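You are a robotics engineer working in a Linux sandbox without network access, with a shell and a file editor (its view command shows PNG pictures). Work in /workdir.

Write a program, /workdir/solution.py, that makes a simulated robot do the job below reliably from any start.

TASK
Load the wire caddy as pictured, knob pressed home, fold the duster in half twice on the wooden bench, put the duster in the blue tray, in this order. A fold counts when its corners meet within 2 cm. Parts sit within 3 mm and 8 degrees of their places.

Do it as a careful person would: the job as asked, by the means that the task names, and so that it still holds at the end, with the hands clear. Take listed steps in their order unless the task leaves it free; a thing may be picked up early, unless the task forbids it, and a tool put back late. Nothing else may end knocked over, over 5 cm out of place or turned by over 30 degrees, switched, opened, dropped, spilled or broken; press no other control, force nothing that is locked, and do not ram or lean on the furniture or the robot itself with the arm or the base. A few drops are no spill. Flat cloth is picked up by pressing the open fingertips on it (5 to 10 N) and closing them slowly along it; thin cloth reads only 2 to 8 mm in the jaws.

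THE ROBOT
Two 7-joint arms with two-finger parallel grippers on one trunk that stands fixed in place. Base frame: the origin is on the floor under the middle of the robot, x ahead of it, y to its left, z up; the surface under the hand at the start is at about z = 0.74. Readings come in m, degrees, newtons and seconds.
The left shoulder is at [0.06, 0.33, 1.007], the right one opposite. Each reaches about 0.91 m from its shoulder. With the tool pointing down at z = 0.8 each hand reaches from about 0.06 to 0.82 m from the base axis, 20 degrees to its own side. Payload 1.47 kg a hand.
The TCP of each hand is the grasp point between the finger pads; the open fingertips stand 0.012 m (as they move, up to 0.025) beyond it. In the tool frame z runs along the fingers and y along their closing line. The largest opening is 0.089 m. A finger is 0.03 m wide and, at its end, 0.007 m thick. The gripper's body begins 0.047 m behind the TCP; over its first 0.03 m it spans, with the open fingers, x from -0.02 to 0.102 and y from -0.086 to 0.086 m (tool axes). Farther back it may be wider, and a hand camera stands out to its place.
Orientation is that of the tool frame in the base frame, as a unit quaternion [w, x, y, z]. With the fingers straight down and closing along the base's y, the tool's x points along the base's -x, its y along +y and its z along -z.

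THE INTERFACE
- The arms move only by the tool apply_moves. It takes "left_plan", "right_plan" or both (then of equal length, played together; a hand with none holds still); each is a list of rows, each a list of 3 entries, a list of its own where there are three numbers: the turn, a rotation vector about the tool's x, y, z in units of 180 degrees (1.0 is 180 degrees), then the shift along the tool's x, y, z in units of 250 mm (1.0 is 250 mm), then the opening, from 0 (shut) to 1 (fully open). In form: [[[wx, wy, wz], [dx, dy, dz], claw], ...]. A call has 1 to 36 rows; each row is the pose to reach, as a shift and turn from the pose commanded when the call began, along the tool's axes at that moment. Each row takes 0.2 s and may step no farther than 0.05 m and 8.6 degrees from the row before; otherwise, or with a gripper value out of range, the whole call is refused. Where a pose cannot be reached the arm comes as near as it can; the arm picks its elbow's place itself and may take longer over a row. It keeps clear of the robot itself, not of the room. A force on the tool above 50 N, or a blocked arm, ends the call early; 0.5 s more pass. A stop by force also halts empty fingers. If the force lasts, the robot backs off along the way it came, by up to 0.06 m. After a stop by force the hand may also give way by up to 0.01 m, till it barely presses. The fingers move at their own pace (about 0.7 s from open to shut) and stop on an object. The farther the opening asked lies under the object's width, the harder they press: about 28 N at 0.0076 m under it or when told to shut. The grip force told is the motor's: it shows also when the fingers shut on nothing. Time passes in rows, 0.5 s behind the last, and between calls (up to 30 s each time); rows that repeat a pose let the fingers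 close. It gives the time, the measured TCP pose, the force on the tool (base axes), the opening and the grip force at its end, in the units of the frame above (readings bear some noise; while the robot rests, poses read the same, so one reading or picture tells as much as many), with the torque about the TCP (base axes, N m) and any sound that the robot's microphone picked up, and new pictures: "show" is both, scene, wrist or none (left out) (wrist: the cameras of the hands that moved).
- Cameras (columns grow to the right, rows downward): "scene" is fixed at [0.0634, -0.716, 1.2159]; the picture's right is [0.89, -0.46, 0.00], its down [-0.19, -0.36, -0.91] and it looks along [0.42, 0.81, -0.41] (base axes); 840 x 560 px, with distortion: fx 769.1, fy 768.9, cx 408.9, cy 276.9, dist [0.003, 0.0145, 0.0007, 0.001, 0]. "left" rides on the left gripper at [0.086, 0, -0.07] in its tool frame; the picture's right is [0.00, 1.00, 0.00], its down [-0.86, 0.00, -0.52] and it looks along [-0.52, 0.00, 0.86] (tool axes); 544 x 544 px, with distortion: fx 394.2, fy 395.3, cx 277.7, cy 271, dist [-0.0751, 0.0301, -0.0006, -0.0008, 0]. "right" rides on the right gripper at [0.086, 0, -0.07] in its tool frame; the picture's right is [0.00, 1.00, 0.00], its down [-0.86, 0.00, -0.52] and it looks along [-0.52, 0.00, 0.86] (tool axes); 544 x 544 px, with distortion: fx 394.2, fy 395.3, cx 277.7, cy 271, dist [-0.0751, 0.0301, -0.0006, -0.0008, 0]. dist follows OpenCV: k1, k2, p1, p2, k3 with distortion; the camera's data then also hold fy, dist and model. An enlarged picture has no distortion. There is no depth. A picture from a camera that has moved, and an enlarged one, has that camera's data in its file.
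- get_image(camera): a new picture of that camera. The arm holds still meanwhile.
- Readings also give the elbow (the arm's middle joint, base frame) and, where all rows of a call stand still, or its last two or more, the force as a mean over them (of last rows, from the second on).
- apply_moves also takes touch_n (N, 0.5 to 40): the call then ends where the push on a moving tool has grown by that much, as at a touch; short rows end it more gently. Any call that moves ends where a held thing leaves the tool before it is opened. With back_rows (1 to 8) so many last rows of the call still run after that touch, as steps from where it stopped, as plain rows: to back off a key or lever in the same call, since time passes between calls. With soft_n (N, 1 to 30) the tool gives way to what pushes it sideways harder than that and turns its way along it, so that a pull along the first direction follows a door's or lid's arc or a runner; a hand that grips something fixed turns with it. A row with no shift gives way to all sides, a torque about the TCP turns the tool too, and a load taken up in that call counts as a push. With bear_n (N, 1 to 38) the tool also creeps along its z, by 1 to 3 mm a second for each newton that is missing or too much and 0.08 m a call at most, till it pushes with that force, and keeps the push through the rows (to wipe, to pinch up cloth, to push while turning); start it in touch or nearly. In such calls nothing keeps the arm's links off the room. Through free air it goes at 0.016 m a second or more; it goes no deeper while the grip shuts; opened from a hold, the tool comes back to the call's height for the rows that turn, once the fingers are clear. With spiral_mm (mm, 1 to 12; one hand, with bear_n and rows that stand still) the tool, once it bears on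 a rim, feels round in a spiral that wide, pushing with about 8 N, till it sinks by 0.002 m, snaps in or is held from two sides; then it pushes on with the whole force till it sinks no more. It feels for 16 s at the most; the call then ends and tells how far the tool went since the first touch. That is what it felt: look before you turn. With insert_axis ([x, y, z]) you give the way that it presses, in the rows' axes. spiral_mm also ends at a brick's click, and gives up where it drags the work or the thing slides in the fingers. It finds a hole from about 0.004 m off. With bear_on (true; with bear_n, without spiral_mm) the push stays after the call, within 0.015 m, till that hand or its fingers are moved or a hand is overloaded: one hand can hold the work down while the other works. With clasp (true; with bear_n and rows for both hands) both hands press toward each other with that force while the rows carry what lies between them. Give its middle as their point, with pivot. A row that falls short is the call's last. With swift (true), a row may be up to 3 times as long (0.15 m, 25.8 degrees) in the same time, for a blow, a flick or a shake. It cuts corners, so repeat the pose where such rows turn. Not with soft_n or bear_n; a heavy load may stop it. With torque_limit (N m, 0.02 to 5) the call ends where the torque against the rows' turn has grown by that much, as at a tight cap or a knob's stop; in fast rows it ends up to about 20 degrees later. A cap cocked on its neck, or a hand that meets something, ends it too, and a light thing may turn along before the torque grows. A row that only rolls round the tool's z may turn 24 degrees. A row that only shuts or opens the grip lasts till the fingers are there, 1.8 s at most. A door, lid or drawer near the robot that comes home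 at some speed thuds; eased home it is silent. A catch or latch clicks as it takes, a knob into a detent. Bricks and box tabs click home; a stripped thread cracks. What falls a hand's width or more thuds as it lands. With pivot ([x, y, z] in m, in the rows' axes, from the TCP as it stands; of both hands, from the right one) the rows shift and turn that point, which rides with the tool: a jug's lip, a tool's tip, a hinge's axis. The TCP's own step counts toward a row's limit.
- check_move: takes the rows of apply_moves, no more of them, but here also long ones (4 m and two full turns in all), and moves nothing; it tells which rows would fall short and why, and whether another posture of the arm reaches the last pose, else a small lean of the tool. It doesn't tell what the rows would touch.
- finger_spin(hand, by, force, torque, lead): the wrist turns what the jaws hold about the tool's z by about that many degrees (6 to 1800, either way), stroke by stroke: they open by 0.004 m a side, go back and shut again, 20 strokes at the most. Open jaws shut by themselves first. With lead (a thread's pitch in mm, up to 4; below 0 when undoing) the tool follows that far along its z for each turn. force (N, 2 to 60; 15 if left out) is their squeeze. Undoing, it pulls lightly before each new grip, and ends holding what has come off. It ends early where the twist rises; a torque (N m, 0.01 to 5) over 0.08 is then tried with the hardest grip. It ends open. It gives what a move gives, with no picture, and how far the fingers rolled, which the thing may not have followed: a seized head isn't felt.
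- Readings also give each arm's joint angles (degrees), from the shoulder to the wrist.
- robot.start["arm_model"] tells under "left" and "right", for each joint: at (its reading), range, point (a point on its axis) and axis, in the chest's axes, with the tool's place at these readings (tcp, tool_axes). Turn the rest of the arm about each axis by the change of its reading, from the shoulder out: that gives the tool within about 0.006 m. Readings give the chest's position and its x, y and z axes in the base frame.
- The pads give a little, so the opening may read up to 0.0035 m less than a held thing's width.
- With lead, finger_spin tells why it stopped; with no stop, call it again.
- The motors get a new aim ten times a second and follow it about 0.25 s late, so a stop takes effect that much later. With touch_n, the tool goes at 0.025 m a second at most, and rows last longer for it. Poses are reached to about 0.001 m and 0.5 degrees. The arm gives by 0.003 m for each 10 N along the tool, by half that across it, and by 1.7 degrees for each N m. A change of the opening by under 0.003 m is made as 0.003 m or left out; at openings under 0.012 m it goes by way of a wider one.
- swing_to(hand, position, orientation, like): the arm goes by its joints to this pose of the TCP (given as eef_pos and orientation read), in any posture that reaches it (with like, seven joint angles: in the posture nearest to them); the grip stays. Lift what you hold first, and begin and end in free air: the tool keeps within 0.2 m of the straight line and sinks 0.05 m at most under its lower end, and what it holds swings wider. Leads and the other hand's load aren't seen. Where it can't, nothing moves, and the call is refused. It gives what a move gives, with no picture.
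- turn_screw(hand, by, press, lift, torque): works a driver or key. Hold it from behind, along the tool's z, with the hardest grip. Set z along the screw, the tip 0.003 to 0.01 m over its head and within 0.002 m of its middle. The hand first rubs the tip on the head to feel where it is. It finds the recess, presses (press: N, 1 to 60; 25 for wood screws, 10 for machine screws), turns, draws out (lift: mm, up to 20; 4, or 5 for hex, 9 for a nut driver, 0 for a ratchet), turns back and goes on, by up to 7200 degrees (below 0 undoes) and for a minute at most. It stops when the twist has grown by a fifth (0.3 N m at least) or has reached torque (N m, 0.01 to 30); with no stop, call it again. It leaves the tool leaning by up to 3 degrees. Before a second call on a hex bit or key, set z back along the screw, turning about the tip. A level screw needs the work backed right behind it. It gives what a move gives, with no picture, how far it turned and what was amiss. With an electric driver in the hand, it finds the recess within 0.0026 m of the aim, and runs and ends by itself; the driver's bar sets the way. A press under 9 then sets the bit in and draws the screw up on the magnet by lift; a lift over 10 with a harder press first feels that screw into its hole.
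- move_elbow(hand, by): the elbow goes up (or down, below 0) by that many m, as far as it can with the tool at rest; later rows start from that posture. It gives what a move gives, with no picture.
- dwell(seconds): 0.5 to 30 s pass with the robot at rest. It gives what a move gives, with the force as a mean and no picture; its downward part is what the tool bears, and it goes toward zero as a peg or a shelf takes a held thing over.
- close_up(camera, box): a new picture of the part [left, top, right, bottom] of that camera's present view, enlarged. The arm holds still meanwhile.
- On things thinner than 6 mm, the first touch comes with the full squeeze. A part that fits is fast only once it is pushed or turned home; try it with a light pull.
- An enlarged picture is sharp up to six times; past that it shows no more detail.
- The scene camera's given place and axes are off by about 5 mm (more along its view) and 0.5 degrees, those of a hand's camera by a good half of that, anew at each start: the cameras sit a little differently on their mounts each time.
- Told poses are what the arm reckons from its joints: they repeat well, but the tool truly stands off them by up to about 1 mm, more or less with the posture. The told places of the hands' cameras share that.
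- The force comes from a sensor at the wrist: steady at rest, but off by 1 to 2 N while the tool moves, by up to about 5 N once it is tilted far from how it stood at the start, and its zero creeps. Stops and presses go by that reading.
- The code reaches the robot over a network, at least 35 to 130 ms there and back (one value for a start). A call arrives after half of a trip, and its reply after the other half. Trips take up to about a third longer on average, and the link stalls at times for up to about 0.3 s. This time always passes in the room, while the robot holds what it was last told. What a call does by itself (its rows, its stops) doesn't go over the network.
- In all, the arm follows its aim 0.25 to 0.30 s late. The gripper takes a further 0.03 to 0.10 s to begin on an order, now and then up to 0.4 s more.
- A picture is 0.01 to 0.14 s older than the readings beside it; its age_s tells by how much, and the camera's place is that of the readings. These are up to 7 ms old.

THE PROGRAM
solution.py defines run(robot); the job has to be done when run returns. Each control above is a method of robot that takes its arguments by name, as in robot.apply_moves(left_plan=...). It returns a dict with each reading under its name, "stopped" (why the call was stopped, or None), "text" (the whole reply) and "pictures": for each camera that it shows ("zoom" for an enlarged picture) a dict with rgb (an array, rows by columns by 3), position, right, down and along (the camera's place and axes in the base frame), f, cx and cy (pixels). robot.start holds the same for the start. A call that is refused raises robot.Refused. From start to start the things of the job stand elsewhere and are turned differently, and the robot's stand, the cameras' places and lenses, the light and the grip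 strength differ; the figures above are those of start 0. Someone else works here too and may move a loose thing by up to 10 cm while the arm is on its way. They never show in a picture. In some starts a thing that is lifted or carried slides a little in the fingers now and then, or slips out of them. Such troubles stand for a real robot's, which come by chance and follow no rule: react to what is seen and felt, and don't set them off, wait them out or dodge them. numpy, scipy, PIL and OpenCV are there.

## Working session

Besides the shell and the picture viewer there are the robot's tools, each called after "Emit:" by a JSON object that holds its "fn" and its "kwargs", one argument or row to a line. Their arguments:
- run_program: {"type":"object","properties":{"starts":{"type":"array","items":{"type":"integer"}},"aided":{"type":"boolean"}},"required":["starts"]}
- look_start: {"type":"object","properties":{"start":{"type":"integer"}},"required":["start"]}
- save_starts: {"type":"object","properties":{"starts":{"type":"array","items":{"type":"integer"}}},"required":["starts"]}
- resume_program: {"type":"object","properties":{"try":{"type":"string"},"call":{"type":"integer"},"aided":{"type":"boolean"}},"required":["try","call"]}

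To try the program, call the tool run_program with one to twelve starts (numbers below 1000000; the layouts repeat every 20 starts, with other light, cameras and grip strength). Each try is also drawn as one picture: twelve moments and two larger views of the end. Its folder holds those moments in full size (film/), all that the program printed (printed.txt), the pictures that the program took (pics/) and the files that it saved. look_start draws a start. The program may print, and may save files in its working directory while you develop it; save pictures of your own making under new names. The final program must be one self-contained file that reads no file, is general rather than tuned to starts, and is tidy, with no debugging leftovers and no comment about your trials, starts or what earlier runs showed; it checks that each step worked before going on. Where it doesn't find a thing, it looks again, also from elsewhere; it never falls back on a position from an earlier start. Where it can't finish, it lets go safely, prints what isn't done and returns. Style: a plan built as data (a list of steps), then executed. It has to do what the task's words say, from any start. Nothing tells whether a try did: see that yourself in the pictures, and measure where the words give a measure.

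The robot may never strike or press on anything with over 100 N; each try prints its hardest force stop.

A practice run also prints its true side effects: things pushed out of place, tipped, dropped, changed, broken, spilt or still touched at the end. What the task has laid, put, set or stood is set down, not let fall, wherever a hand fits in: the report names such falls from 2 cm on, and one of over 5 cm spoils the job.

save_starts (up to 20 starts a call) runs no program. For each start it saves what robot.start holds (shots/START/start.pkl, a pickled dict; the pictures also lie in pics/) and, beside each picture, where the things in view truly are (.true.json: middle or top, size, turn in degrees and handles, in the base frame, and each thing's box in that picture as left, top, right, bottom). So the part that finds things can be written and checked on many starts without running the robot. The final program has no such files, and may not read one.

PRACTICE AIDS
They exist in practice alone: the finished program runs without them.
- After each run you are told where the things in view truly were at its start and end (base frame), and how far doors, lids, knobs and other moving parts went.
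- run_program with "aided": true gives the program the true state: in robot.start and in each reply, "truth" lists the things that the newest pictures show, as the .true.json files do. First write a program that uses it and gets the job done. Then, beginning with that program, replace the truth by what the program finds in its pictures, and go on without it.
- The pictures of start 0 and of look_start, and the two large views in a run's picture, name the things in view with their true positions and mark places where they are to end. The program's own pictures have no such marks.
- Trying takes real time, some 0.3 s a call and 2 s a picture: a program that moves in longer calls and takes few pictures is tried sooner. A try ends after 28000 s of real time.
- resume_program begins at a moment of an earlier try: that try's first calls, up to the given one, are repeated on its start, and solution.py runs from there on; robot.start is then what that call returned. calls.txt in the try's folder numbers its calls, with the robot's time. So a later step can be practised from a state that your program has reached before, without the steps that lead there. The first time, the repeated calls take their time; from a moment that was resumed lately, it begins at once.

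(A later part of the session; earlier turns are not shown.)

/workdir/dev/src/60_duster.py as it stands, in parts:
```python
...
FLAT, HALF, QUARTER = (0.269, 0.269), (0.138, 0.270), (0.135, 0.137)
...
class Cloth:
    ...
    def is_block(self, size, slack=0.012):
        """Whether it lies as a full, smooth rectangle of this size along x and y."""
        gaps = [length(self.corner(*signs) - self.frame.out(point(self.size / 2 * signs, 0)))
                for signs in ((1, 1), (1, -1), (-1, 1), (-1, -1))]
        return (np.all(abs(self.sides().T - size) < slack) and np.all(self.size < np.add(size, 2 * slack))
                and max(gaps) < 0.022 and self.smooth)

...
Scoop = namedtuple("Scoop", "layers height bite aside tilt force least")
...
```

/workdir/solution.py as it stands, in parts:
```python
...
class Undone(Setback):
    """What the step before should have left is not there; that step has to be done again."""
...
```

```bash
cd /workdir/dev; ls; cat src/60_duster.py
```

```text
a1.py
a2.py
a3.py
ba.pkl
ba.py
build.py
corners.py
cs.py
data.py
exp.py
exp_fold2.py
exp_fold2b.py
f2.py
f3.py
f4.py
f5.py
fing.pkl
fingers_fit.py
fingers_fit2.py
g1.py
g2.py
h1.py
hook.py
hv.py
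k1.py
k2.py
k3.py
k4.py
k5.py
k6.py
knobs.pkl
knobs_r.pkl
lg.py
lib0.py
mk_exact.py
mo.py
mv.py
off.py
pk.py
pv.py
qs.py
rs.py
sl.py
sm.py
sol.py
solution_052.py
src
src_016
src_041
src_043
src_048
src_052
t1.py
t10.py
t11.py
t12.py
t13.py
t14.py
t15.py
t16.py
t17.py
t2.py
t3.py
t4.py
t5.py
t6.py
t7.py
t8.py
t9.py
v0.py
vw.py
x_445.py
x_e1.py
x_f2.py
x_far.py
x_m1.py
x_m2.py
x_m3.py
x_m4.py
x_m5.py
x_n1.py
x_ov.py
x_ov2.py
x_ov3.py
x_pat.py
x_r1.py
x_r2.py
x_res.py
x_s2.py
x_s3.py
x_scoop.py
x_t1.py
x_t2.py
x_t3.py
x_t3r.py
x_t4.py
y1.py
y2.py
y3.py
y4.py
zm.py
# ---------------------------------------------------------------- finding the duster and the tray

DUSTER_SIDE = 0.266
FLAT, HALF, QUARTER = (0.269, 0.269), (0.138, 0.270), (0.135, 0.137)
LAYER = 0.005
TRAY_SIDE, TRAY_FLOOR, TRAY_RIM = 0.215, 0.744, 0.765
SPACING = 0.002

Corner = namedtuple("Corner", "index at ahead behind flaw")


class Cloth:
    """The duster's outline on the bench, anticlockwise and evenly spaced, and the rectangle round it."""

    def __init__(self, outline, creased, shade_at):
        self.creased, self.smooth, self.shade_at = creased, creased < 0.015, shade_at
        if cv2.contourArea(np.float32(outline), True) < 0:
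            outline = outline[::-1]
        outline = ndimage.gaussian_filter1d(outline, 1.5, axis=0, mode="wrap")
        along = np.r_[0, np.cumsum(length(np.roll(outline, -1, 0) - outline))]
        stations = np.arange(0, along[-1], SPACING)
        self.outline = np.stack([np.interp(stations, along[:-1], outline[:, k], period=along[-1]) for k in (0, 1)]
                                + [0 * stations], 1)
        self.area = area_of(outline)
        middle, angle, _ = rectangle_of(outline)
        self.frame = Pose(point(middle, 0), turn(Z * square_to(angle)))
        self.size = np.ptp(self.frame.into(self.outline), axis=0)[:2]

    def corner(self, far, left):
        """The outline's outermost point toward one corner of the rectangle; far and left are 1 or -1."""
        return self.outline[(self.frame.into(self.outline) @ [far, left, 0]).argmax()]

    def rim(self, outward, beside):
        """The outline's outermost point in a direction, on the line through a point."""
        abreast = self.outline[abs((self.outline - beside) @ np.cross(Z, outward)) < 0.012]
        reach = (abreast - beside) @ outward
        return point(beside, 0) + outward * np.median(reach[reach > reach.max() - 0.01])

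    def sides(self):
        """The widths at both ends along x, then those along y."""
        widths = []
        for way, other, extent in ((0, 1, self.size[1]), (1, 0, self.size[0])):
            outward = self.frame.axes[:, way]
            for end in (1, -1):
                beside = self.frame.at + self.frame.axes[:, other] * end * max(extent / 2 - 0.025, 0)
                widths.append((self.rim(outward, beside) - self.rim(-outward, beside)) @ outward)
        return np.reshape(widths, (2, 2))

    def is_block(self, size, slack=0.012):
        """Whether it lies as a full, smooth rectangle of this size along x and y."""
        gaps = [length(self.corner(*signs) - self.frame.out(point(self.size / 2 * signs, 0)))
                for signs in ((1, 1), (1, -1), (-1, 1), (-1, -1))]
        return (np.all(abs(self.sides().T - size) < slack) and np.all(self.size < np.add(size, 2 * slack))
                and max(gaps) < 0.022 and self.smooth)

    def ledge(self, outward, beside):
        """How far the upper layer ends within the rim, on the line through a point; its edge shows as a dark line."""
        depths, rim = np.arange(0.0035, 0.035, 0.0005), self.rim(outward, beside)
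        strip = rim + np.arange(-0.012, 0.0121, 0.002)[:, None, None] * np.cross(Z, outward) - depths[:, None] * outward
        shade = self.shade_at(strip).mean(0)
        rise = shade[6:] - shade[:-6]
        return depths[3 + rise.argmax()] if rise.max() > 0.08 else 0.0

    def corners(self):
        """Points of the outline that could be the cloth's own corners: sharp and about square."""
        count = len(self.outline)
        ahead, behind = (unit(np.roll(self.outline, -way * 12, 0) - self.outline) for way in (1, -1))
        angles = np.degrees(np.arctan2(np.cross(ahead, behind)[:, 2], (ahead * behind).sum(1))) % 360
        found = []
        for index in np.flatnonzero((angles < 128) & (angles == ndimage.minimum_filter1d(angles, 17, mode="wrap"))):
            arms = [self.outline[(index + way * np.arange(4, 15)) % count] for way in (1, -1)]
            ways = [unit(arm[-3:].mean(0) - arm[:3].mean(0)) for arm in arms]
            angle = np.degrees(np.arccos(ways[0] @ ways[1]))
            if 25 < angle < 140:
                meet = np.linalg.solve(np.stack([ways[0], -ways[1]], 1)[:2], (arms[1].mean(0) - arms[0].mean(0))[:2])
                blunt = length(arms[0].mean(0) + meet[0] * ways[0] - self.outline[index])
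                found.append(Corner(index, self.outline[index], *ways, abs(angle - 90) / 20 + blunt / 0.002))
        return found

    def hems(self, near_only):
        """Pairs of corners with one whole side of the cloth between them, the likeliest first."""
        pairs = []
        for first in self.corners():
            for second in self.corners():
                along = (second.index - first.index) % len(self.outline) * SPACING
                chord = second.at - first.at
                near = chord[1] < 0
                if 0.21 < along < 0.30 and 0.215 < length(chord) < DUSTER_SIDE + 0.012 and (near or not near_only):
                    flaw = first.flaw + second.flaw + abs(along - DUSTER_SIDE) / 0.012
                    pairs.append((flaw + 3.5 * unit(chord)[0] ** 2 + near, first, second))
        return [pair[1:] for pair in sorted(pairs, key=lambda pair: pair[0])]

    def shows_in(self, view, near, z):
        """Whether the view shows the outline round a point where it was."""
        inward = np.cross(Z, unit(np.roll(self.outline, -3, 0) - np.roll(self.outline, 3, 0)))
        close = length(self.outline[:, :2] - near[:2]) < 0.045
        margin = 0.008 if self.smooth else 0.016
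        inside, outside = (self.outline[close] + way * margin * inward[close] + Z * z for way in (1, -1))
        return share_painted(view, "duster", inside) > 0.7 and share_painted(view, "duster", outside, False) < 0.35


def find_cloth(view, middle, z):
    """The duster as the view shows it at height z, and whether all of it is in the picture."""
    plan = Map(view, middle, 0.36, z, 0.001)
    patches = plan.patches(plan.of(painted(view, "duster")) > 0.5, thinnest=0.004, gaps=0.004)
    if not patches or area_of(patches[0]) < 0.005:
        return None, False
    cells = np.int32((patches[0] - plan.origin)[:, ::-1] / plan.cell)
    inside = cv2.erode(cv2.fillPoly(np.zeros(plan.seen.shape, np.uint8), [cells], 1), plan.disc(0.024)) > 0
    shade = np.log(view.rgb[..., 1] + 15)
    creases = cv2.morphologyEx(plan.of(shade), cv2.MORPH_BLACKHAT, plan.disc(0.006)) > 0.12
    cloth = Cloth(patches[0], (creases & inside).sum() / max(inside.sum(), 1),
                  lambda points: sample(shade, view.project(points + Z * z)))
    halo = cloth.outline + 0.006 * unit(cloth.outline - cloth.frame.at) + Z * z
    return cloth, view.sees(halo).mean() > 0.99


def find_tray(view, middle, jig):
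    """The tray's frame, on its floor; the fingers and the duster may hide a part of it."""
    plan = Map(view, middle, 0.36, TRAY_RIM, 0.003)
    blue = plan.of(painted(view, "blue", True)) * (jig.floor(plan.points, 0.02) == BENCH_Z)
    hidden = cv2.dilate(plan.of(painted(view, "duster", True) | (view.value < 45)), plan.disc(0.006))
    other = plan.seen * (1 - blue) * (1 - hidden)
    offsets = np.stack(np.meshgrid(*[np.arange(-56, 57) * plan.cell] * 2, [0], indexing="ij"), -1)[:, :, 0]
    best, best_merit = None, 0.2
    for angle in range(-44, 45, 2):
        square = np.clip((TRAY_SIDE / 2 - abs(offsets @ turn(Z * angle)).max(-1)) / plan.cell + 0.5, 0, 1)
        merit = cv2.filter2D(blue - 3 * other, -1, square / square.sum(), borderType=cv2.BORDER_CONSTANT)
        merit -= 0.1 * length(plan.points[..., :2] - middle[:2])
        if merit.max() > best_merit:
            best_merit = merit.max()
            best = Pose(point(plan.points.reshape(-1, 3)[merit.argmax()], TRAY_FLOOR), turn(Z * angle))
    return best


# ---------------------------------------------------------------- folding

CLEAR_Z = 0.90
ROUNDS = 6
FACING = {"left": -90, "right": -270}
LIFTING = [(-0.02, 0.29), (-0.185, 0.29), (-0.185, 0.253)]
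DRAWING = [(-0.095, 0.223), (0.089, 0.03), (0.109, 0.012)]
LANDING_TILTS = (22, 18, 14, 10, 6)
PINCH_HOVER, PINCH_OPENING, PINCH_WIDTH = 0.06, 0.040, 0.002
EDGE_BITE, TOP_BITE, CORNER_INSET = 0.028, 0.052, 0.030
PINCH_TILT, PINCH_FORCE = 4, 7
TRAY_LOOKOUTS = [(-0.04, -0.64), (0.0, -0.48), (0.0, -0.76), (0.12, -0.62)]

Grip = namedtuple("Grip", "hand inward inset")
Scoop = namedtuple("Scoop", "layers height bite aside tilt force least")
TWO_LAYERS = Scoop(layers=2, height=0.007, bite=0.039, aside=0.012, tilt=28, force=7, least=0.0055)
FOUR_LAYERS = Scoop(layers=3, height=0.012, bite=0.046, aside=0.008, tilt=36, force=8, least=0.0078)
Fold = namedtuple("Fold", "layers insets overhang slack")
FIRST_FOLD = Fold(layers=1, insets={"left": 0.004, "right": 0.0}, overhang=0.042, slack=0.014)
SECOND_FOLD = Fold(layers=2, insets={"left": 0.0}, overhang=0.037, slack=0.0)


def by_tips(tips, yaw, lean=np.zeros(3), width=0.008):
    """The hand's pose with its fingertips at a point."""
    return along_fingers(Pose(tips, tool_axes(yaw, lean)), -tip_reach(width))


def tips_of(hand):
    return along_fingers(hand, tip_reach(0.008)).at


def pinch_pose(side, edge, inward, yaw, bite=EDGE_BITE):
    """The open hand with its inner finger by the bite within the edge; leaned sideways if that is far to reach."""
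    tips = point(edge + inward * (bite - PINCH_OPENING / 2), BENCH_Z + LAYER + 0.002)
    hands = [by_tips(tips, yaw, pointing(inward, PINCH_TILT) + inward * sideways, PINCH_OPENING)
             for sideways in (0, 3, -3, 6, -6, 9, -9)]
    return min(hands, key=lambda hand: strain(side, hand.moved(Z * PINCH_HOVER)))


def scoop_stages(edge, inward, yaw, scoop):
    """Poses and openings by which one finger pins a stack while the other slides under its edge."""
    for width in np.arange(scoop.height / np.sin(np.radians(scoop.tilt)) - 0.007, scoop.bite + 0.012, 0.0034)[::-1]:
        tilt = np.arcsin(scoop.height / (width + 0.007))
        pinned = point(edge + inward * scoop.bite, BENCH_Z + scoop.height)
        tips = pinned - width / 2 * (inward * np.cos(tilt) + Z * np.sin(tilt))
        yield by_tips(tips, yaw, pointing(inward, np.degrees(tilt)), width), width


def arc_pose(start, end, yaw, first_lean, last_lean, share):
    """The hand part of the way along the arch that its fingertips follow in a fold."""
    tips = start + (end - start) * (1 - np.cos(np.pi * share)) / 2 + Z * 0.08 * np.sin(np.pi * share)
    return by_tips(tips, yaw, (1 - share) * first_lean + share * last_lean)


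class Folder:
    """Spreads the duster, folds it and lays it in the tray."""

    def __init__(self, rig, loader):
        self.rig, self.loader = rig, loader
        self.tray, self.last_seen, self.laid_out = None, None, 0.0
        self.doubted, self.laid_back = np.zeros(3), False

    # ---- looking

    def park(self, *sides):
        for side in sides:
            if not self.rig.is_at(side, PARKED[side], 0.03):
                self.rig.move(side, *self.rig.way_over(side, PARKED[side], CLEAR_Z + 0.04))
                self.rig.unwind(side, PARKED[side])

    def look_down(self, side, xy):
        """A view from straight above a point, the other hand out of the way."""
        rig, lookout = self.rig, camera_over(point(xy, BENCH_Z) - X * 0.08, 0.46, -180, 10)
        self.park(*set(SHOULDERS) - {side})
        if not rig.is_at(side, lookout, 0.07):
            rig.opening[side] = FULL_WIDTH
            rig.move(side, *rig.way_over(side, lookout, CLEAR_Z))
            rig.unwind(side, lookout)
        return rig.look(side)

    def see_tray(self):
        jig = self.loader.jig
        known = [] if self.tray is None else [self.tray.at[:2]]
        for xy in known + [jig.board.at[:2] + offset for offset in TRAY_LOOKOUTS]:
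            view = self.look_down("right", xy)
            self.tray = find_tray(view, xy, jig)
            if self.tray is not None:
                return view
        raise Setback("the tray is not in sight")

    def spot(self):
        """The middle of the free bench between the board, the tray, the leaflet and the front edge."""
        board = self.loader.jig.board.at
        left, right = board[1] - BOARD_HALF[0], self.tray.at[1] + 0.54 * TRAY_SIDE
        spot = np.array([board[0] - 0.022, max((left + right) / 2, left - 0.21), 0])
        farthest = by_tips(spot + [0.145, -0.105, BENCH_Z + PINCH_HOVER], 90)
        return spot - X * min(strain("right", farthest), 0.016)

    def see(self, layers=1):
        """The duster's whole outline."""
        if self.tray is None:
            self.see_tray()
        xy = self.spot() if self.last_seen is None else self.last_seen
        others = [self.spot() + Y * shift for shift in (0.0, -0.3, 0.25)]
        for _ in range(6):
            view = self.look_down("left" if xy[1] > -0.12 else "right", xy)
            cloth, whole = find_cloth(view, xy, BENCH_Z + layers * LAYER)
            if cloth is None and not others:
                break
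            if whole or cloth is not None and length(cloth.frame.at[:2] - xy[:2]) < 0.02:
                self.last_seen = cloth.frame.at
                return cloth
            xy = others.pop(0) if cloth is None else cloth.frame.at
        raise Setback("the duster is not in sight")

    # ---- handling

    def carry(self, ways, step=0.03):
        if not self.rig.play(ways, step):
            raise Setback(f"the hands were stopped ({self.rig.state['stopped']})")
        for side, way in ways.items():
            if not self.rig.is_at(side, way[-1], 0.025):
                raise Setback(f"the {side} hand does not reach {np.round(way[-1].at, 2)}")

    def holding(self, sides, least=PINCH_WIDTH):
        if min(self.rig.width(side) for side in sides) < least:
            raise Setback("the duster is not in the fingers")

    def come_down(self, cloth, hands, opening, layers, force):
        """Brings the open hands to their poses at the duster's edge, after a last look at it."""
        rig = self.rig
        self.park(*set(SHOULDERS) - set(hands))
        hovers = {side: hand.moved(Z * PINCH_HOVER) for side, hand in hands.items()}
        rig.opening.update({side: opening for side in hands})
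        self.carry({side: [rig.pose(side).at_least(CLEAR_Z), hover.at_height(CLEAR_Z), hover]
< truncated lines 373-380 >
...hows_in(rig.look(side), tips_of(hover), BENCH_Z + layers * LAYER):
                self.doubted = cloth.frame.at
                raise Setback("the duster is no longer where it was")
        self.carry({side: [hand.moved(Z * 0.025)] for side, hand in hands.items()}, 0.02)
        rig.play({side: [hand] for side, hand in hands.items()}, 0.005, touch_n=force)

    def pinch(self, cloth, grips, layers=1):
        """Takes the cloth: the outer finger sweeps it against the inner one, which keeps its place."""
        self.come_down(cloth, {side: grip.hand for side, grip in grips.items()}, PINCH_OPENING, layers, PINCH_FORCE)
        widths = [PINCH_OPENING] * 2 + list(np.linspace(PINCH_OPENING, 0, 8)[1:]) + [0] * 2
        creep = {side: [grip.inward * (PINCH_OPENING - max(width, LAYER)) / 2 for width in widths]
                 for side, grip in grips.items()}
        self.rig.fingers({side: widths for side in grips}, creep, bear_n=PINCH_FORCE)
        self.holding(grips)

    def scoop(self, cloth, side, inward, scoop):
        """Takes all layers of the folded duster together, near the middle of one end."""
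        rig, ahead = self.rig, cloth.frame.axes[:, 0]
        edge = cloth.rim(-inward, cloth.frame.at - ahead * scoop.aside)
        stages = list(scoop_stages(edge, inward, heading(-ahead), scoop))
        self.come_down(cloth, {side: stages[0][0]}, stages[0][1], scoop.layers, 12)
        rig.fingers({side: [stages[0][1]] * 3}, bear_n=scoop.force)
        rise = Z * (rig.pose(side).at - stages[0][0].at)
        rig.apply({side + "_plan": [rig.row(side, hand.moved(rise), width) for hand, width in stages[1:]]}, {})
        rig.fingers({side: [0.004, 0]})
        self.holding([side], scoop.least)

    def release(self, sides, opening=0.036):
        """Opens the fingers and draws them out along their length."""
        rig = self.rig
        rig.fingers({side: [0.6 * opening, opening, opening] for side in sides})
        outs = {side: along_fingers(rig.pose(side), -0.05) for side in sides}
        rig.play({side: [along_fingers(out, 0.025), out, out.at_least(CLEAR_Z)]
                  for side, out in outs.items()}, 0.02)
        for side in sides:
            rig.rise(side, CLEAR_Z)

    def recover(self):
        """After a setback: lowers what the hands still hold onto the bench, and lets go."""
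        rig = self.rig
        shut = [side for side in SHOULDERS if rig.opening[side] == 0]
        if any(rig.width(side) > PINCH_WIDTH for side in shut):
            hands = {side: rig.pose(side) for side in shut}
            rig.play({side: [hand.at_height(min(hand.at[2], BENCH_Z + 0.055))] for side, hand in hands.items()}, 0.02)
        if shut:
            self.release(shut)

    # ---- spreading

    def has_room(self, side, hand, width=PINCH_OPENING):
        rim = np.concatenate(face_edges([TRAY_SIDE / 2] * 2, TRAY_RIM - TRAY_FLOOR, (40, 40), 0))[:, 0]
        obstacles = np.concatenate([self.loader.fixtures(), self.tray.out(rim)])
        return (strain(side, hand.moved(Z * PINCH_HOVER)) < 0.004 and abs(wrist_roll(side, hand)) < 165
                and self.loader.clearance(hand.moved(Z * 0.003), width, obstacles) > 0)

    def hem_grip(self, side, corner, hem, inset, yaw, bite):
        """A grip by one of the hems that leave a corner, or None if the hand has no room there."""
        inward = toward(yaw + 90) * np.sign(np.cross(hem, corner.ahead + corner.behind)[2])
        hand = pinch_pose(side, corner.at + hem * inset, inward, yaw, bite)
        return Grip(hand, inward, inset) if self.has_room(side, hand) else None

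    def corner_grip(self, side, corner, hem, chord, bites):
        """A grip on a corner from which the hand can turn to face the other one along the chord."""
        middle = bearing(side, corner.at) - 180
        for bite, (inset, swing) in product(bites, ((0.024, 30), (0.030, 15), (0.036, 10))):
            yaw = heading(chord) + np.clip(wrap(heading(hem) - heading(chord)), -swing, swing)
            yaw = np.clip(FACING[side] + wrap(yaw - FACING[side]), middle - 160, middle + 160)
            grip = self.hem_grip(side, corner, hem, inset, yaw, bite)
            if grip is not None and abs(wrap(yaw - heading(chord))) < 45:
                return grip
        return None

    def take_hem(self, cloth, hem, bites):
        """Lays the duster out by the two ends of a hem, if both hands have room there."""
        first, second = hem
        ends = sorted([(first, first.ahead, second.at - first.at), (second, second.behind, first.at - second.at)],
                      key=lambda end: end[0].at[1])
        grips = {side: self.corner_grip(side, *end, bites) for side, end in zip(("right", "left"), ends)}
        if all(grips.values()):
            self.lay_out(cloth, grips)
        return all(grips.values())

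    def drag(self, cloth, hem):
        """Draws a hem's right corner some way toward its place, with whichever hand can take it."""
        corner = min(hem, key=lambda corner: corner.at[1])
        way = self.spot() + [0.08, -0.14, 0] - corner.at
        choices = product((0.024, 0.036, 0.050, 0.065), ("right", "left"), (corner.ahead, corner.behind))
        for inset, side, edge in choices if length(way) > 0.03 else ():
            grip = self.hem_grip(side, corner, edge, inset, heading(edge), EDGE_BITE)
            if grip is not None:
                self.pinch(cloth, {side: grip})
                start = self.rig.pose(side)
                end = start.moved(unit(way) * min(length(way), 0.08))
                self.carry({side: [start.moved(Z * 0.012), end.moved(Z * 0.012), end.moved(Z * 0.004)]}, 0.02)
                self.release([side])
                return True
        return False

    def lay_out(self, cloth, grips):
        """Lifts the duster by two corners till it hangs free, and draws it out flat on the bench."""
        self.pinch(cloth, grips)
        spot = self.spot()

        def stretched(side, *stations):
            way = 1 if side == "left" else -1
            return [by_tips(spot + [x, way * (0.128 - grips[side].inset), BENCH_Z + height], FACING[side])
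                    for x, height in stations]

        self.carry({side: [self.rig.pose(side).moved(Z * 0.08)] + stretched(side, *LIFTING) for side in grips})
        self.holding(grips)
        self.carry({side: stretched(side, *DRAWING) for side in grips}, 0.016)
        self.last_seen, self.laid_out = spot, cloth.area
        self.release(grips)

    def trail(self, side):
        """Lifts the duster with one hand till it hangs free, and draws it out toward that hand's side."""
        rig, spot, way = self.rig, self.spot(), Y * (1 if side == "left" else -1)
        high, drawn, low = (by_tips(spot + way * along + Z * (BENCH_Z + height), -180, pointing(-way, tilt))
                            for along, height, tilt in ((-0.20, 0.385, 45), (0.12, 0.035, 20), (0.14, 0.014, 20)))
        rig.move(side, rig.pose(side).at_height(1.05), high, step=0.03)
        self.holding([side])
        self.carry({side: [drawn, low]}, 0.02)
        self.last_seen = spot
        self.release([side])

    def shake_out(self, cloth):
        """Takes the duster's top layer at its outermost tip, so that the rest falls open."""
        middle = cloth.outline.mean(0)
        for tip in sorted(cloth.outline[::4], key=lambda tip: -length(tip - middle - [0.02, 0.02, 0])):
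            inward = unit(middle - tip)
            for side, square in product(SHOULDERS, (90, -90)):
                hand = pinch_pose(side, tip, inward, heading(inward) + square, TOP_BITE)
                if self.has_room(side, hand):
                    self.pinch(cloth, {side: Grip(hand, inward, 0)})
                    return self.trail(side)
        raise Setback("neither hand has room to take the duster")

    def open_further(self, cloth, stubborn):
        """One move toward a flat duster: by a whole hem where one shows, or else by any tip."""
        doubled = cloth.smooth and cloth.area < 0.045
        for hem in cloth.hems(near_only=doubled or stubborn)[:2]:
            if not doubled and (self.take_hem(cloth, hem, [EDGE_BITE]) or self.drag(cloth, hem)):
                return
            if self.take_hem(cloth, hem, [TOP_BITE] if doubled else [EDGE_BITE, TOP_BITE]):
                return
        self.shake_out(cloth)

    def spread(self):
        """Gets the duster to lie flat; where laying it out has gained nothing, it is taken by its other side."""
        for _ in range(ROUNDS):
            cloth = self.see()
            if cloth.is_block(FLAT):
                return
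            stubborn, self.laid_out = abs(cloth.area - self.laid_out) < 0.004, 0.0
            self.open_further(cloth, stubborn)
        raise Setback("the duster does not lie flat")

    # ---- folding

    def fold_over(self, cloth, way, fold):
        """Lays the held edge on the opposite one, draws the slack out of the upper half, and lets go."""
        rig, sides = self.rig, list(fold.insets)
        starts, taken = {side: rig.pose(side) for side in sides}, rig.width(sides[0])
        goals = {side: cloth.rim(way, tips_of(starts[side])) + np.cross(Z, way) * fold.insets[side] for side in sides}

        def arc(side, sixteenths, landing, drawn=0.0):
            start, (yaw, lean) = tips_of(starts[side]), yaw_and_lean(starts[side].axes)
            end = point(goals[side] - way * (fold.overhang - drawn), BENCH_Z + fold.layers * LAYER + 0.012)
            return [arc_pose(start, end, yaw, lean, pointing(-way, landing - 220 * drawn), k / 16) for k in sixteenths]

        tilts = {side: min(LANDING_TILTS, key=lambda tilt: strain(side, along_fingers(arc(side, [16], tilt)[0], -0.05)))
                 for side in sides}
        self.carry({side: arc(side, range(1, 13), tilts[side]) for side in sides})
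        self.holding(sides)
        if fold.layers > 1 and not self.laid_back and rig.width(sides[0]) < min(0.0067, taken - 0.0021):
            self.laid_back = True
            self.carry({side: arc(side, range(11, 0, -1), tilts[side]) for side in sides})
            self.release(sides)
            raise Setback("the duster has slid in the fingers")
        for side in sides:
            goals[side] += way * self.edge_shift(rig.look(side), goals[side], way, fold.layers)
        self.carry({side: arc(side, range(13, 17), tilts[side]) + arc(side, [16], tilts[side], fold.slack)
                    for side in sides}, 0.01)
        self.release(sides)

    @staticmethod
    def edge_shift(view, expected, way, layers):
        """How far the lying edge is beyond where it was expected."""
        across, along = np.arange(-0.05, 0.051, 0.005), np.arange(-0.03, 0.0301, 0.0005)
        line = point(expected, BENCH_Z + layers * LAYER) + along[:, None] * way
        uv = view.project(line + across[:, None, None] * np.cross(Z, way))
        cloth = sample(np.float32(painted(view, "duster")), uv) > 0.5
        clear = (sample(view.free, uv) > 0.5).all(1) & cloth[:, :6].all(1) & ~cloth[:, -6:].any(1)
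        return np.median(along[0] + cloth[clear].sum(1) * 0.0005) if clear.sum() > 2 else 0.0

    def fold_once(self):
        """Lays the far edge on the near one, with both hands."""
        cloth = self.see()
        if not cloth.is_block(FLAT):
            raise Undone("the duster does not lie flat")
        ahead, left = cloth.frame.axes[:, 0], cloth.frame.axes[:, 1]
        grips = {}
        for side, way in (("left", 1), ("right", -1)):
            edge = cloth.rim(ahead, cloth.corner(1, way) - left * way * CORNER_INSET)
            grips[side] = Grip(pinch_pose(side, edge, -ahead, heading(-way * left)), -ahead, CORNER_INSET)
        self.pinch(cloth, grips)
        self.fold_over(cloth, -ahead, FIRST_FOLD)

    def fold_twice(self):
        """Lays the left end on the right one."""
        cloth = self.see(2)
        ahead, left = cloth.frame.axes[:, 0], cloth.frame.axes[:, 1]
        if not cloth.is_block(HALF) or max(cloth.ledge(-ahead, cloth.corner(-1, way) - left * way * 0.026)
                                           for way in (1, -1)) > 0.0125:
            raise Undone("the first fold is not even")
        self.scoop(cloth, "left", -left, TWO_LAYERS)
        self.fold_over(cloth, -left, SECOND_FOLD)
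        folded, near_hem = self.see(3), cloth.frame.at - ahead * 0.045
        if not folded.is_block(QUARTER):
            raise Undone("the second fold is not even")
        in_place = abs((folded.frame.at - cloth.frame.at) @ ahead) < 0.006
        if in_place and 0.015 < (cloth.rim(-left, near_hem) - folded.rim(-left, near_hem)) @ left < 0.03:
            raise Undone("the upper half of the duster reaches beyond the lower one")

    # ---- putting away

    def over_tray(self, y, height):
        return by_tips(self.tray.out([-FOUR_LAYERS.aside, y, height]), heading(-self.tray.axes[:, 0]),
                       pointing(self.tray.axes[:, 1], 36))

    def overlap(self, cloth):
        """Which points of the duster's outline lie within the tray's rim."""
        return abs(self.tray.into(cloth.outline)[:, :2]).max(1) < TRAY_SIDE / 2

    def put_in_tray(self):
        """Carries the folded duster over the tray and draws it out on the tray's floor."""
        rig, cloth = self.rig, self.see(3)
        if not cloth.is_block(QUARTER):
            raise Undone("the second fold is not even")
        self.see_tray()
        if self.overlap(cloth).all():
            return
        if self.overlap(cloth).any():
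            raise Undone("the duster lies on the tray's rim")
        self.scoop(cloth, "right", cloth.frame.axes[:, 1], FOUR_LAYERS)
        self.carry({"right": [rig.pose("right").moved(rise) for rise in ([0, 0.03, 0.07], [0, 0.04, 0.14])]}, 0.025)
        for _ in range(3):
            self.carry({"right": [self.over_tray(0.06, 0.15)]}, 0.025)
            self.holding(["right"], FOUR_LAYERS.least - 0.001)
            expected = self.tray
            self.tray = find_tray(rig.look("right"), expected.at, self.loader.jig) or expected
            if length(self.tray.at - expected.at) < 0.012:
                self.tray = expected
                break
        self.carry({"right": [self.over_tray(0.06, 0.10), self.over_tray(-0.02, 0.025), self.over_tray(-0.033, 0.014)]},
                   0.012)
        self.last_seen = self.tray.at
        upper = rig.pose("right").axes[:, 1] * np.sign(rig.pose("right").axes[2, 1])
        rig.fingers({"right": [0.016, 0.024, 0.030]}, {"right": [upper * shift for shift in (0.002, 0.006, 0.009)]})
        self.release(["right"], 0.030)

    def check_tray(self):
        cloth = find_cloth(self.see_tray(), self.tray.at, TRAY_FLOOR + 3 * LAYER)[0]
        if cloth is None or not self.overlap(cloth).all():
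            raise Undone("the duster does not lie in the tray")
        if not cloth.is_block(QUARTER):
            raise Undone("the duster has not stayed folded")
        self.park(*SHOULDERS)
```

```bash
cd /workdir/dev; cat build.py; cat src/70_run.py; cat corners.py
```

```text
import glob,sys
src=''.join(open(f).read() for f in sorted(glob.glob('/workdir/dev/src/*.py'))).rstrip()+'\n'
open('/workdir/dev/sol.py','w').write(src)
if __name__=='__main__' and len(sys.argv)>1 and sys.argv[1] in('dev','final'):
    extra=''.join('\n'+a+'\n' for a in sys.argv[2:])
    open('/workdir/solution.py','w').write(src+(open('/workdir/dev/hook.py').read()+extra if sys.argv[1]=='dev' else ''))
# ---------------------------------------------------------------- the plan

Step = namedtuple("Step", "title worker action arguments attempts")
RED_END, MIDDLE, PLAIN_END = 1, 0, -1

PLAN = [
    Step("find the caddy", "loader", "find_jig", (), 2),
    Step("red reel at the red end", "loader", "load", ("red reel", RED_END, 0.0), 6),
    Step("black reel in the middle", "loader", "load", ("black reel", MIDDLE, 0.0), 6),
    Step("blue reel at the plain end", "loader", "load", ("blue reel", PLAIN_END, 0.0), 6),
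    Step("yellow reel on the red one", "loader", "load", ("yellow reel", RED_END, REEL_HEIGHT), 6),
    Step("green reel on the black one", "loader", "load", ("green reel", MIDDLE, REEL_HEIGHT), 6),
    Step("orange reel on the blue one", "loader", "load", ("orange reel", PLAIN_END, REEL_HEIGHT), 6),
    Step("top bar over the posts", "loader", "load", ("top bar", MIDDLE, 2 * REEL_HEIGHT), 6),
    Step("knob on the middle post", "loader", "load", ("knob", MIDDLE, 2 * REEL_HEIGHT + Bar.height), 6),
    Step("knob pressed home", "loader", "press_knob", (MIDDLE, 2 * REEL_HEIGHT + Bar.height), 3),
    Step("duster spread flat", "folder", "spread", (), 6),
    Step("duster folded once", "folder", "fold_once", (), 9),
    Step("duster folded twice", "folder", "fold_twice", (), 7),
    Step("duster in the tray", "folder", "put_in_tray", (), 5),
    Step("duster seen folded in the tray, hands clear", "folder", "check_tray", (), 3),
]


def get_ready(rig):
    """Brings both arms into their usual postures, looking down, and calibrates their cameras."""
    for side, xy in (("right", (0.52, -0.33)), ("left", BENCH_LOOKOUTS[0])):
        rig.swing(side, camera_over(point(xy, BOARD_Z), 0.48, -90 if side == "left" else -180, 8))
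        rig.calibrate(side)


def attempt(step, worker, refusal):
    """Tries a step once. Gives None if it has worked, or else what went wrong, with the hands free again."""
    try:
        getattr(worker, step.action)(*step.arguments)
        return None
    except (Setback, refusal) as setback:
        with suppress(Setback, refusal):
            worker.recover()
        return setback


def run(robot):
    rig = Rig(robot)
    get_ready(rig)
    loader = Loader(rig)
    workers = {"loader": loader, "folder": Folder(rig, loader)}
    index, setbacks = 0, Counter()
    while index < len(PLAN):
        step = PLAN[index]
        setback = attempt(step, workers[step.worker], robot.Refused)
        if setback is None:
            index += 1
            continue
        setbacks[step] += 1
        index -= isinstance(setback, Undone)
        if setbacks[step] >= step.attempts:
            print(f"Stopped, because {setback}. Not done: " + "; ".join(rest.title for rest in PLAN[index:]) + ".")
            return
    print("The caddy is loaded, and the duster lies folded in the tray.")
import numpy as np, itertools
D={
424:[[0.373,-0.348,0.767],[0.375,-0.357,0.747],[0.373,-0.36,0.752],[0.374,-0.361,0.761]],
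425:[[0.422,-0.384,0.766],[0.423,-0.388,0.747],[0.42,-0.393,0.752],[0.419,-0.394,0.76]],
426:[[0.317,-0.245,0.765],[0.316,-0.254,0.747],[0.312,-0.254,0.753],[0.315,-0.258,0.76]],
427:[[0.475,-0.255,0.768],[0.47,-0.263,0.747],[0.471,-0.265,0.752],[0.474,-0.268,0.763]],
428:[[0.364,-0.249,0.767],[0.366,-0.259,0.748],[0.363,-0.259,0.753],[0.363,-0.264,0.761]],
429:[[0.372,-0.396,0.767],[0.371,-0.399,0.747],[0.371,-0.407,0.752],[0.37,-0.407,0.76]],
430:[[0.317,-0.302,0.765],[0.318,-0.31,0.747],[0.316,-0.312,0.752],[0.315,-0.314,0.76]],
431:[[0.416,-0.391,0.765],[0.415,-0.397,0.747],[0.414,-0.402,0.752],[0.415,-0.404,0.761]],
432:[[0.421,-0.293,0.768],[0.42,-0.3,0.747],[0.417,-0.303,0.752],[0.418,-0.306,0.763]],
433:[[0.374,-0.304,0.767],[0.381,-0.315,0.747],[0.376,-0.316,0.752],[0.375,-0.317,0.761]],
434:[[0.36,-0.36,0.765],[0.362,-0.368,0.747],[0.36,-0.371,0.753],[0.359,-0.372,0.762]],
435:[[0.338,-0.392,0.766],[0.345,-0.4,0.747],[0.343,-0.402,0.752],[0.345,-0.407,0.76]]}
def report(D):
    for k,c in D.items():
        c=np.array(c)*1000
        p=max(np.linalg.norm((a-b)[:2]) for a,b in itertools.combinations(c,2))
        s=max(np.linalg.norm(a-b) for a,b in itertools.combinations(c,2))
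        m=np.linalg.norm(c-c.mean(0),axis=1).max()
        print(k,"plan %.1f  3D %.1f  from mean %.1f  stack %.0f"%(p,s,m,np.ptp(c[:,2])))
if __name__=="__main__": report(D)
```

```bash
cd /workdir/dev; cp -r src src_054; python3 - <<'E'
p='src/60_duster.py'
s=open(p).read()
s=s.replace("TWO_LAYERS = Scoop(layers=2, height=0.007, bite=0.039,","TWO_LAYERS = Scoop(layers=2, height=0.007, bite=0.035,")
s=s.replace("""        if not folded.is_block(QUARTER):
            raise Undone("the second fold is not even")
        in_place""","""        if not folded.is_block(QUARTER, 0.0085):
            raise Undone("the second fold is not even")
        in_place""")
open(p,'w').write(s)
E
diff -r src src_054; python3 build.py final; awk 'length>120' ../solution.py; tail -5 ../solution.py; wc ../solution.py; python3 -c "import ast;ast.parse(open('/workdir/solution.py').read())"
```

```text
diff -r src/60_duster.py src_054/60_duster.py
151c151
< TWO_LAYERS = Scoop(layers=2, height=0.007, bite=0.035, aside=0.012, tilt=28, force=7, least=0.0055)
---
> TWO_LAYERS = Scoop(layers=2, height=0.007, bite=0.039, aside=0.012, tilt=28, force=7, least=0.0055)
496c496
<         if not folded.is_block(QUARTER, 0.0085):
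---
>         if not folded.is_block(QUARTER):
        index -= isinstance(setback, Undone)
        if setbacks[step] >= step.attempts:
            print(f"Stopped, because {setback}. Not done: " + "; ".join(rest.title for rest in PLAN[index:]) + ".")
            return
    print("The caddy is loaded, and the duster lies folded in the tray.")
 1907 11354 95954 ../solution.py
```

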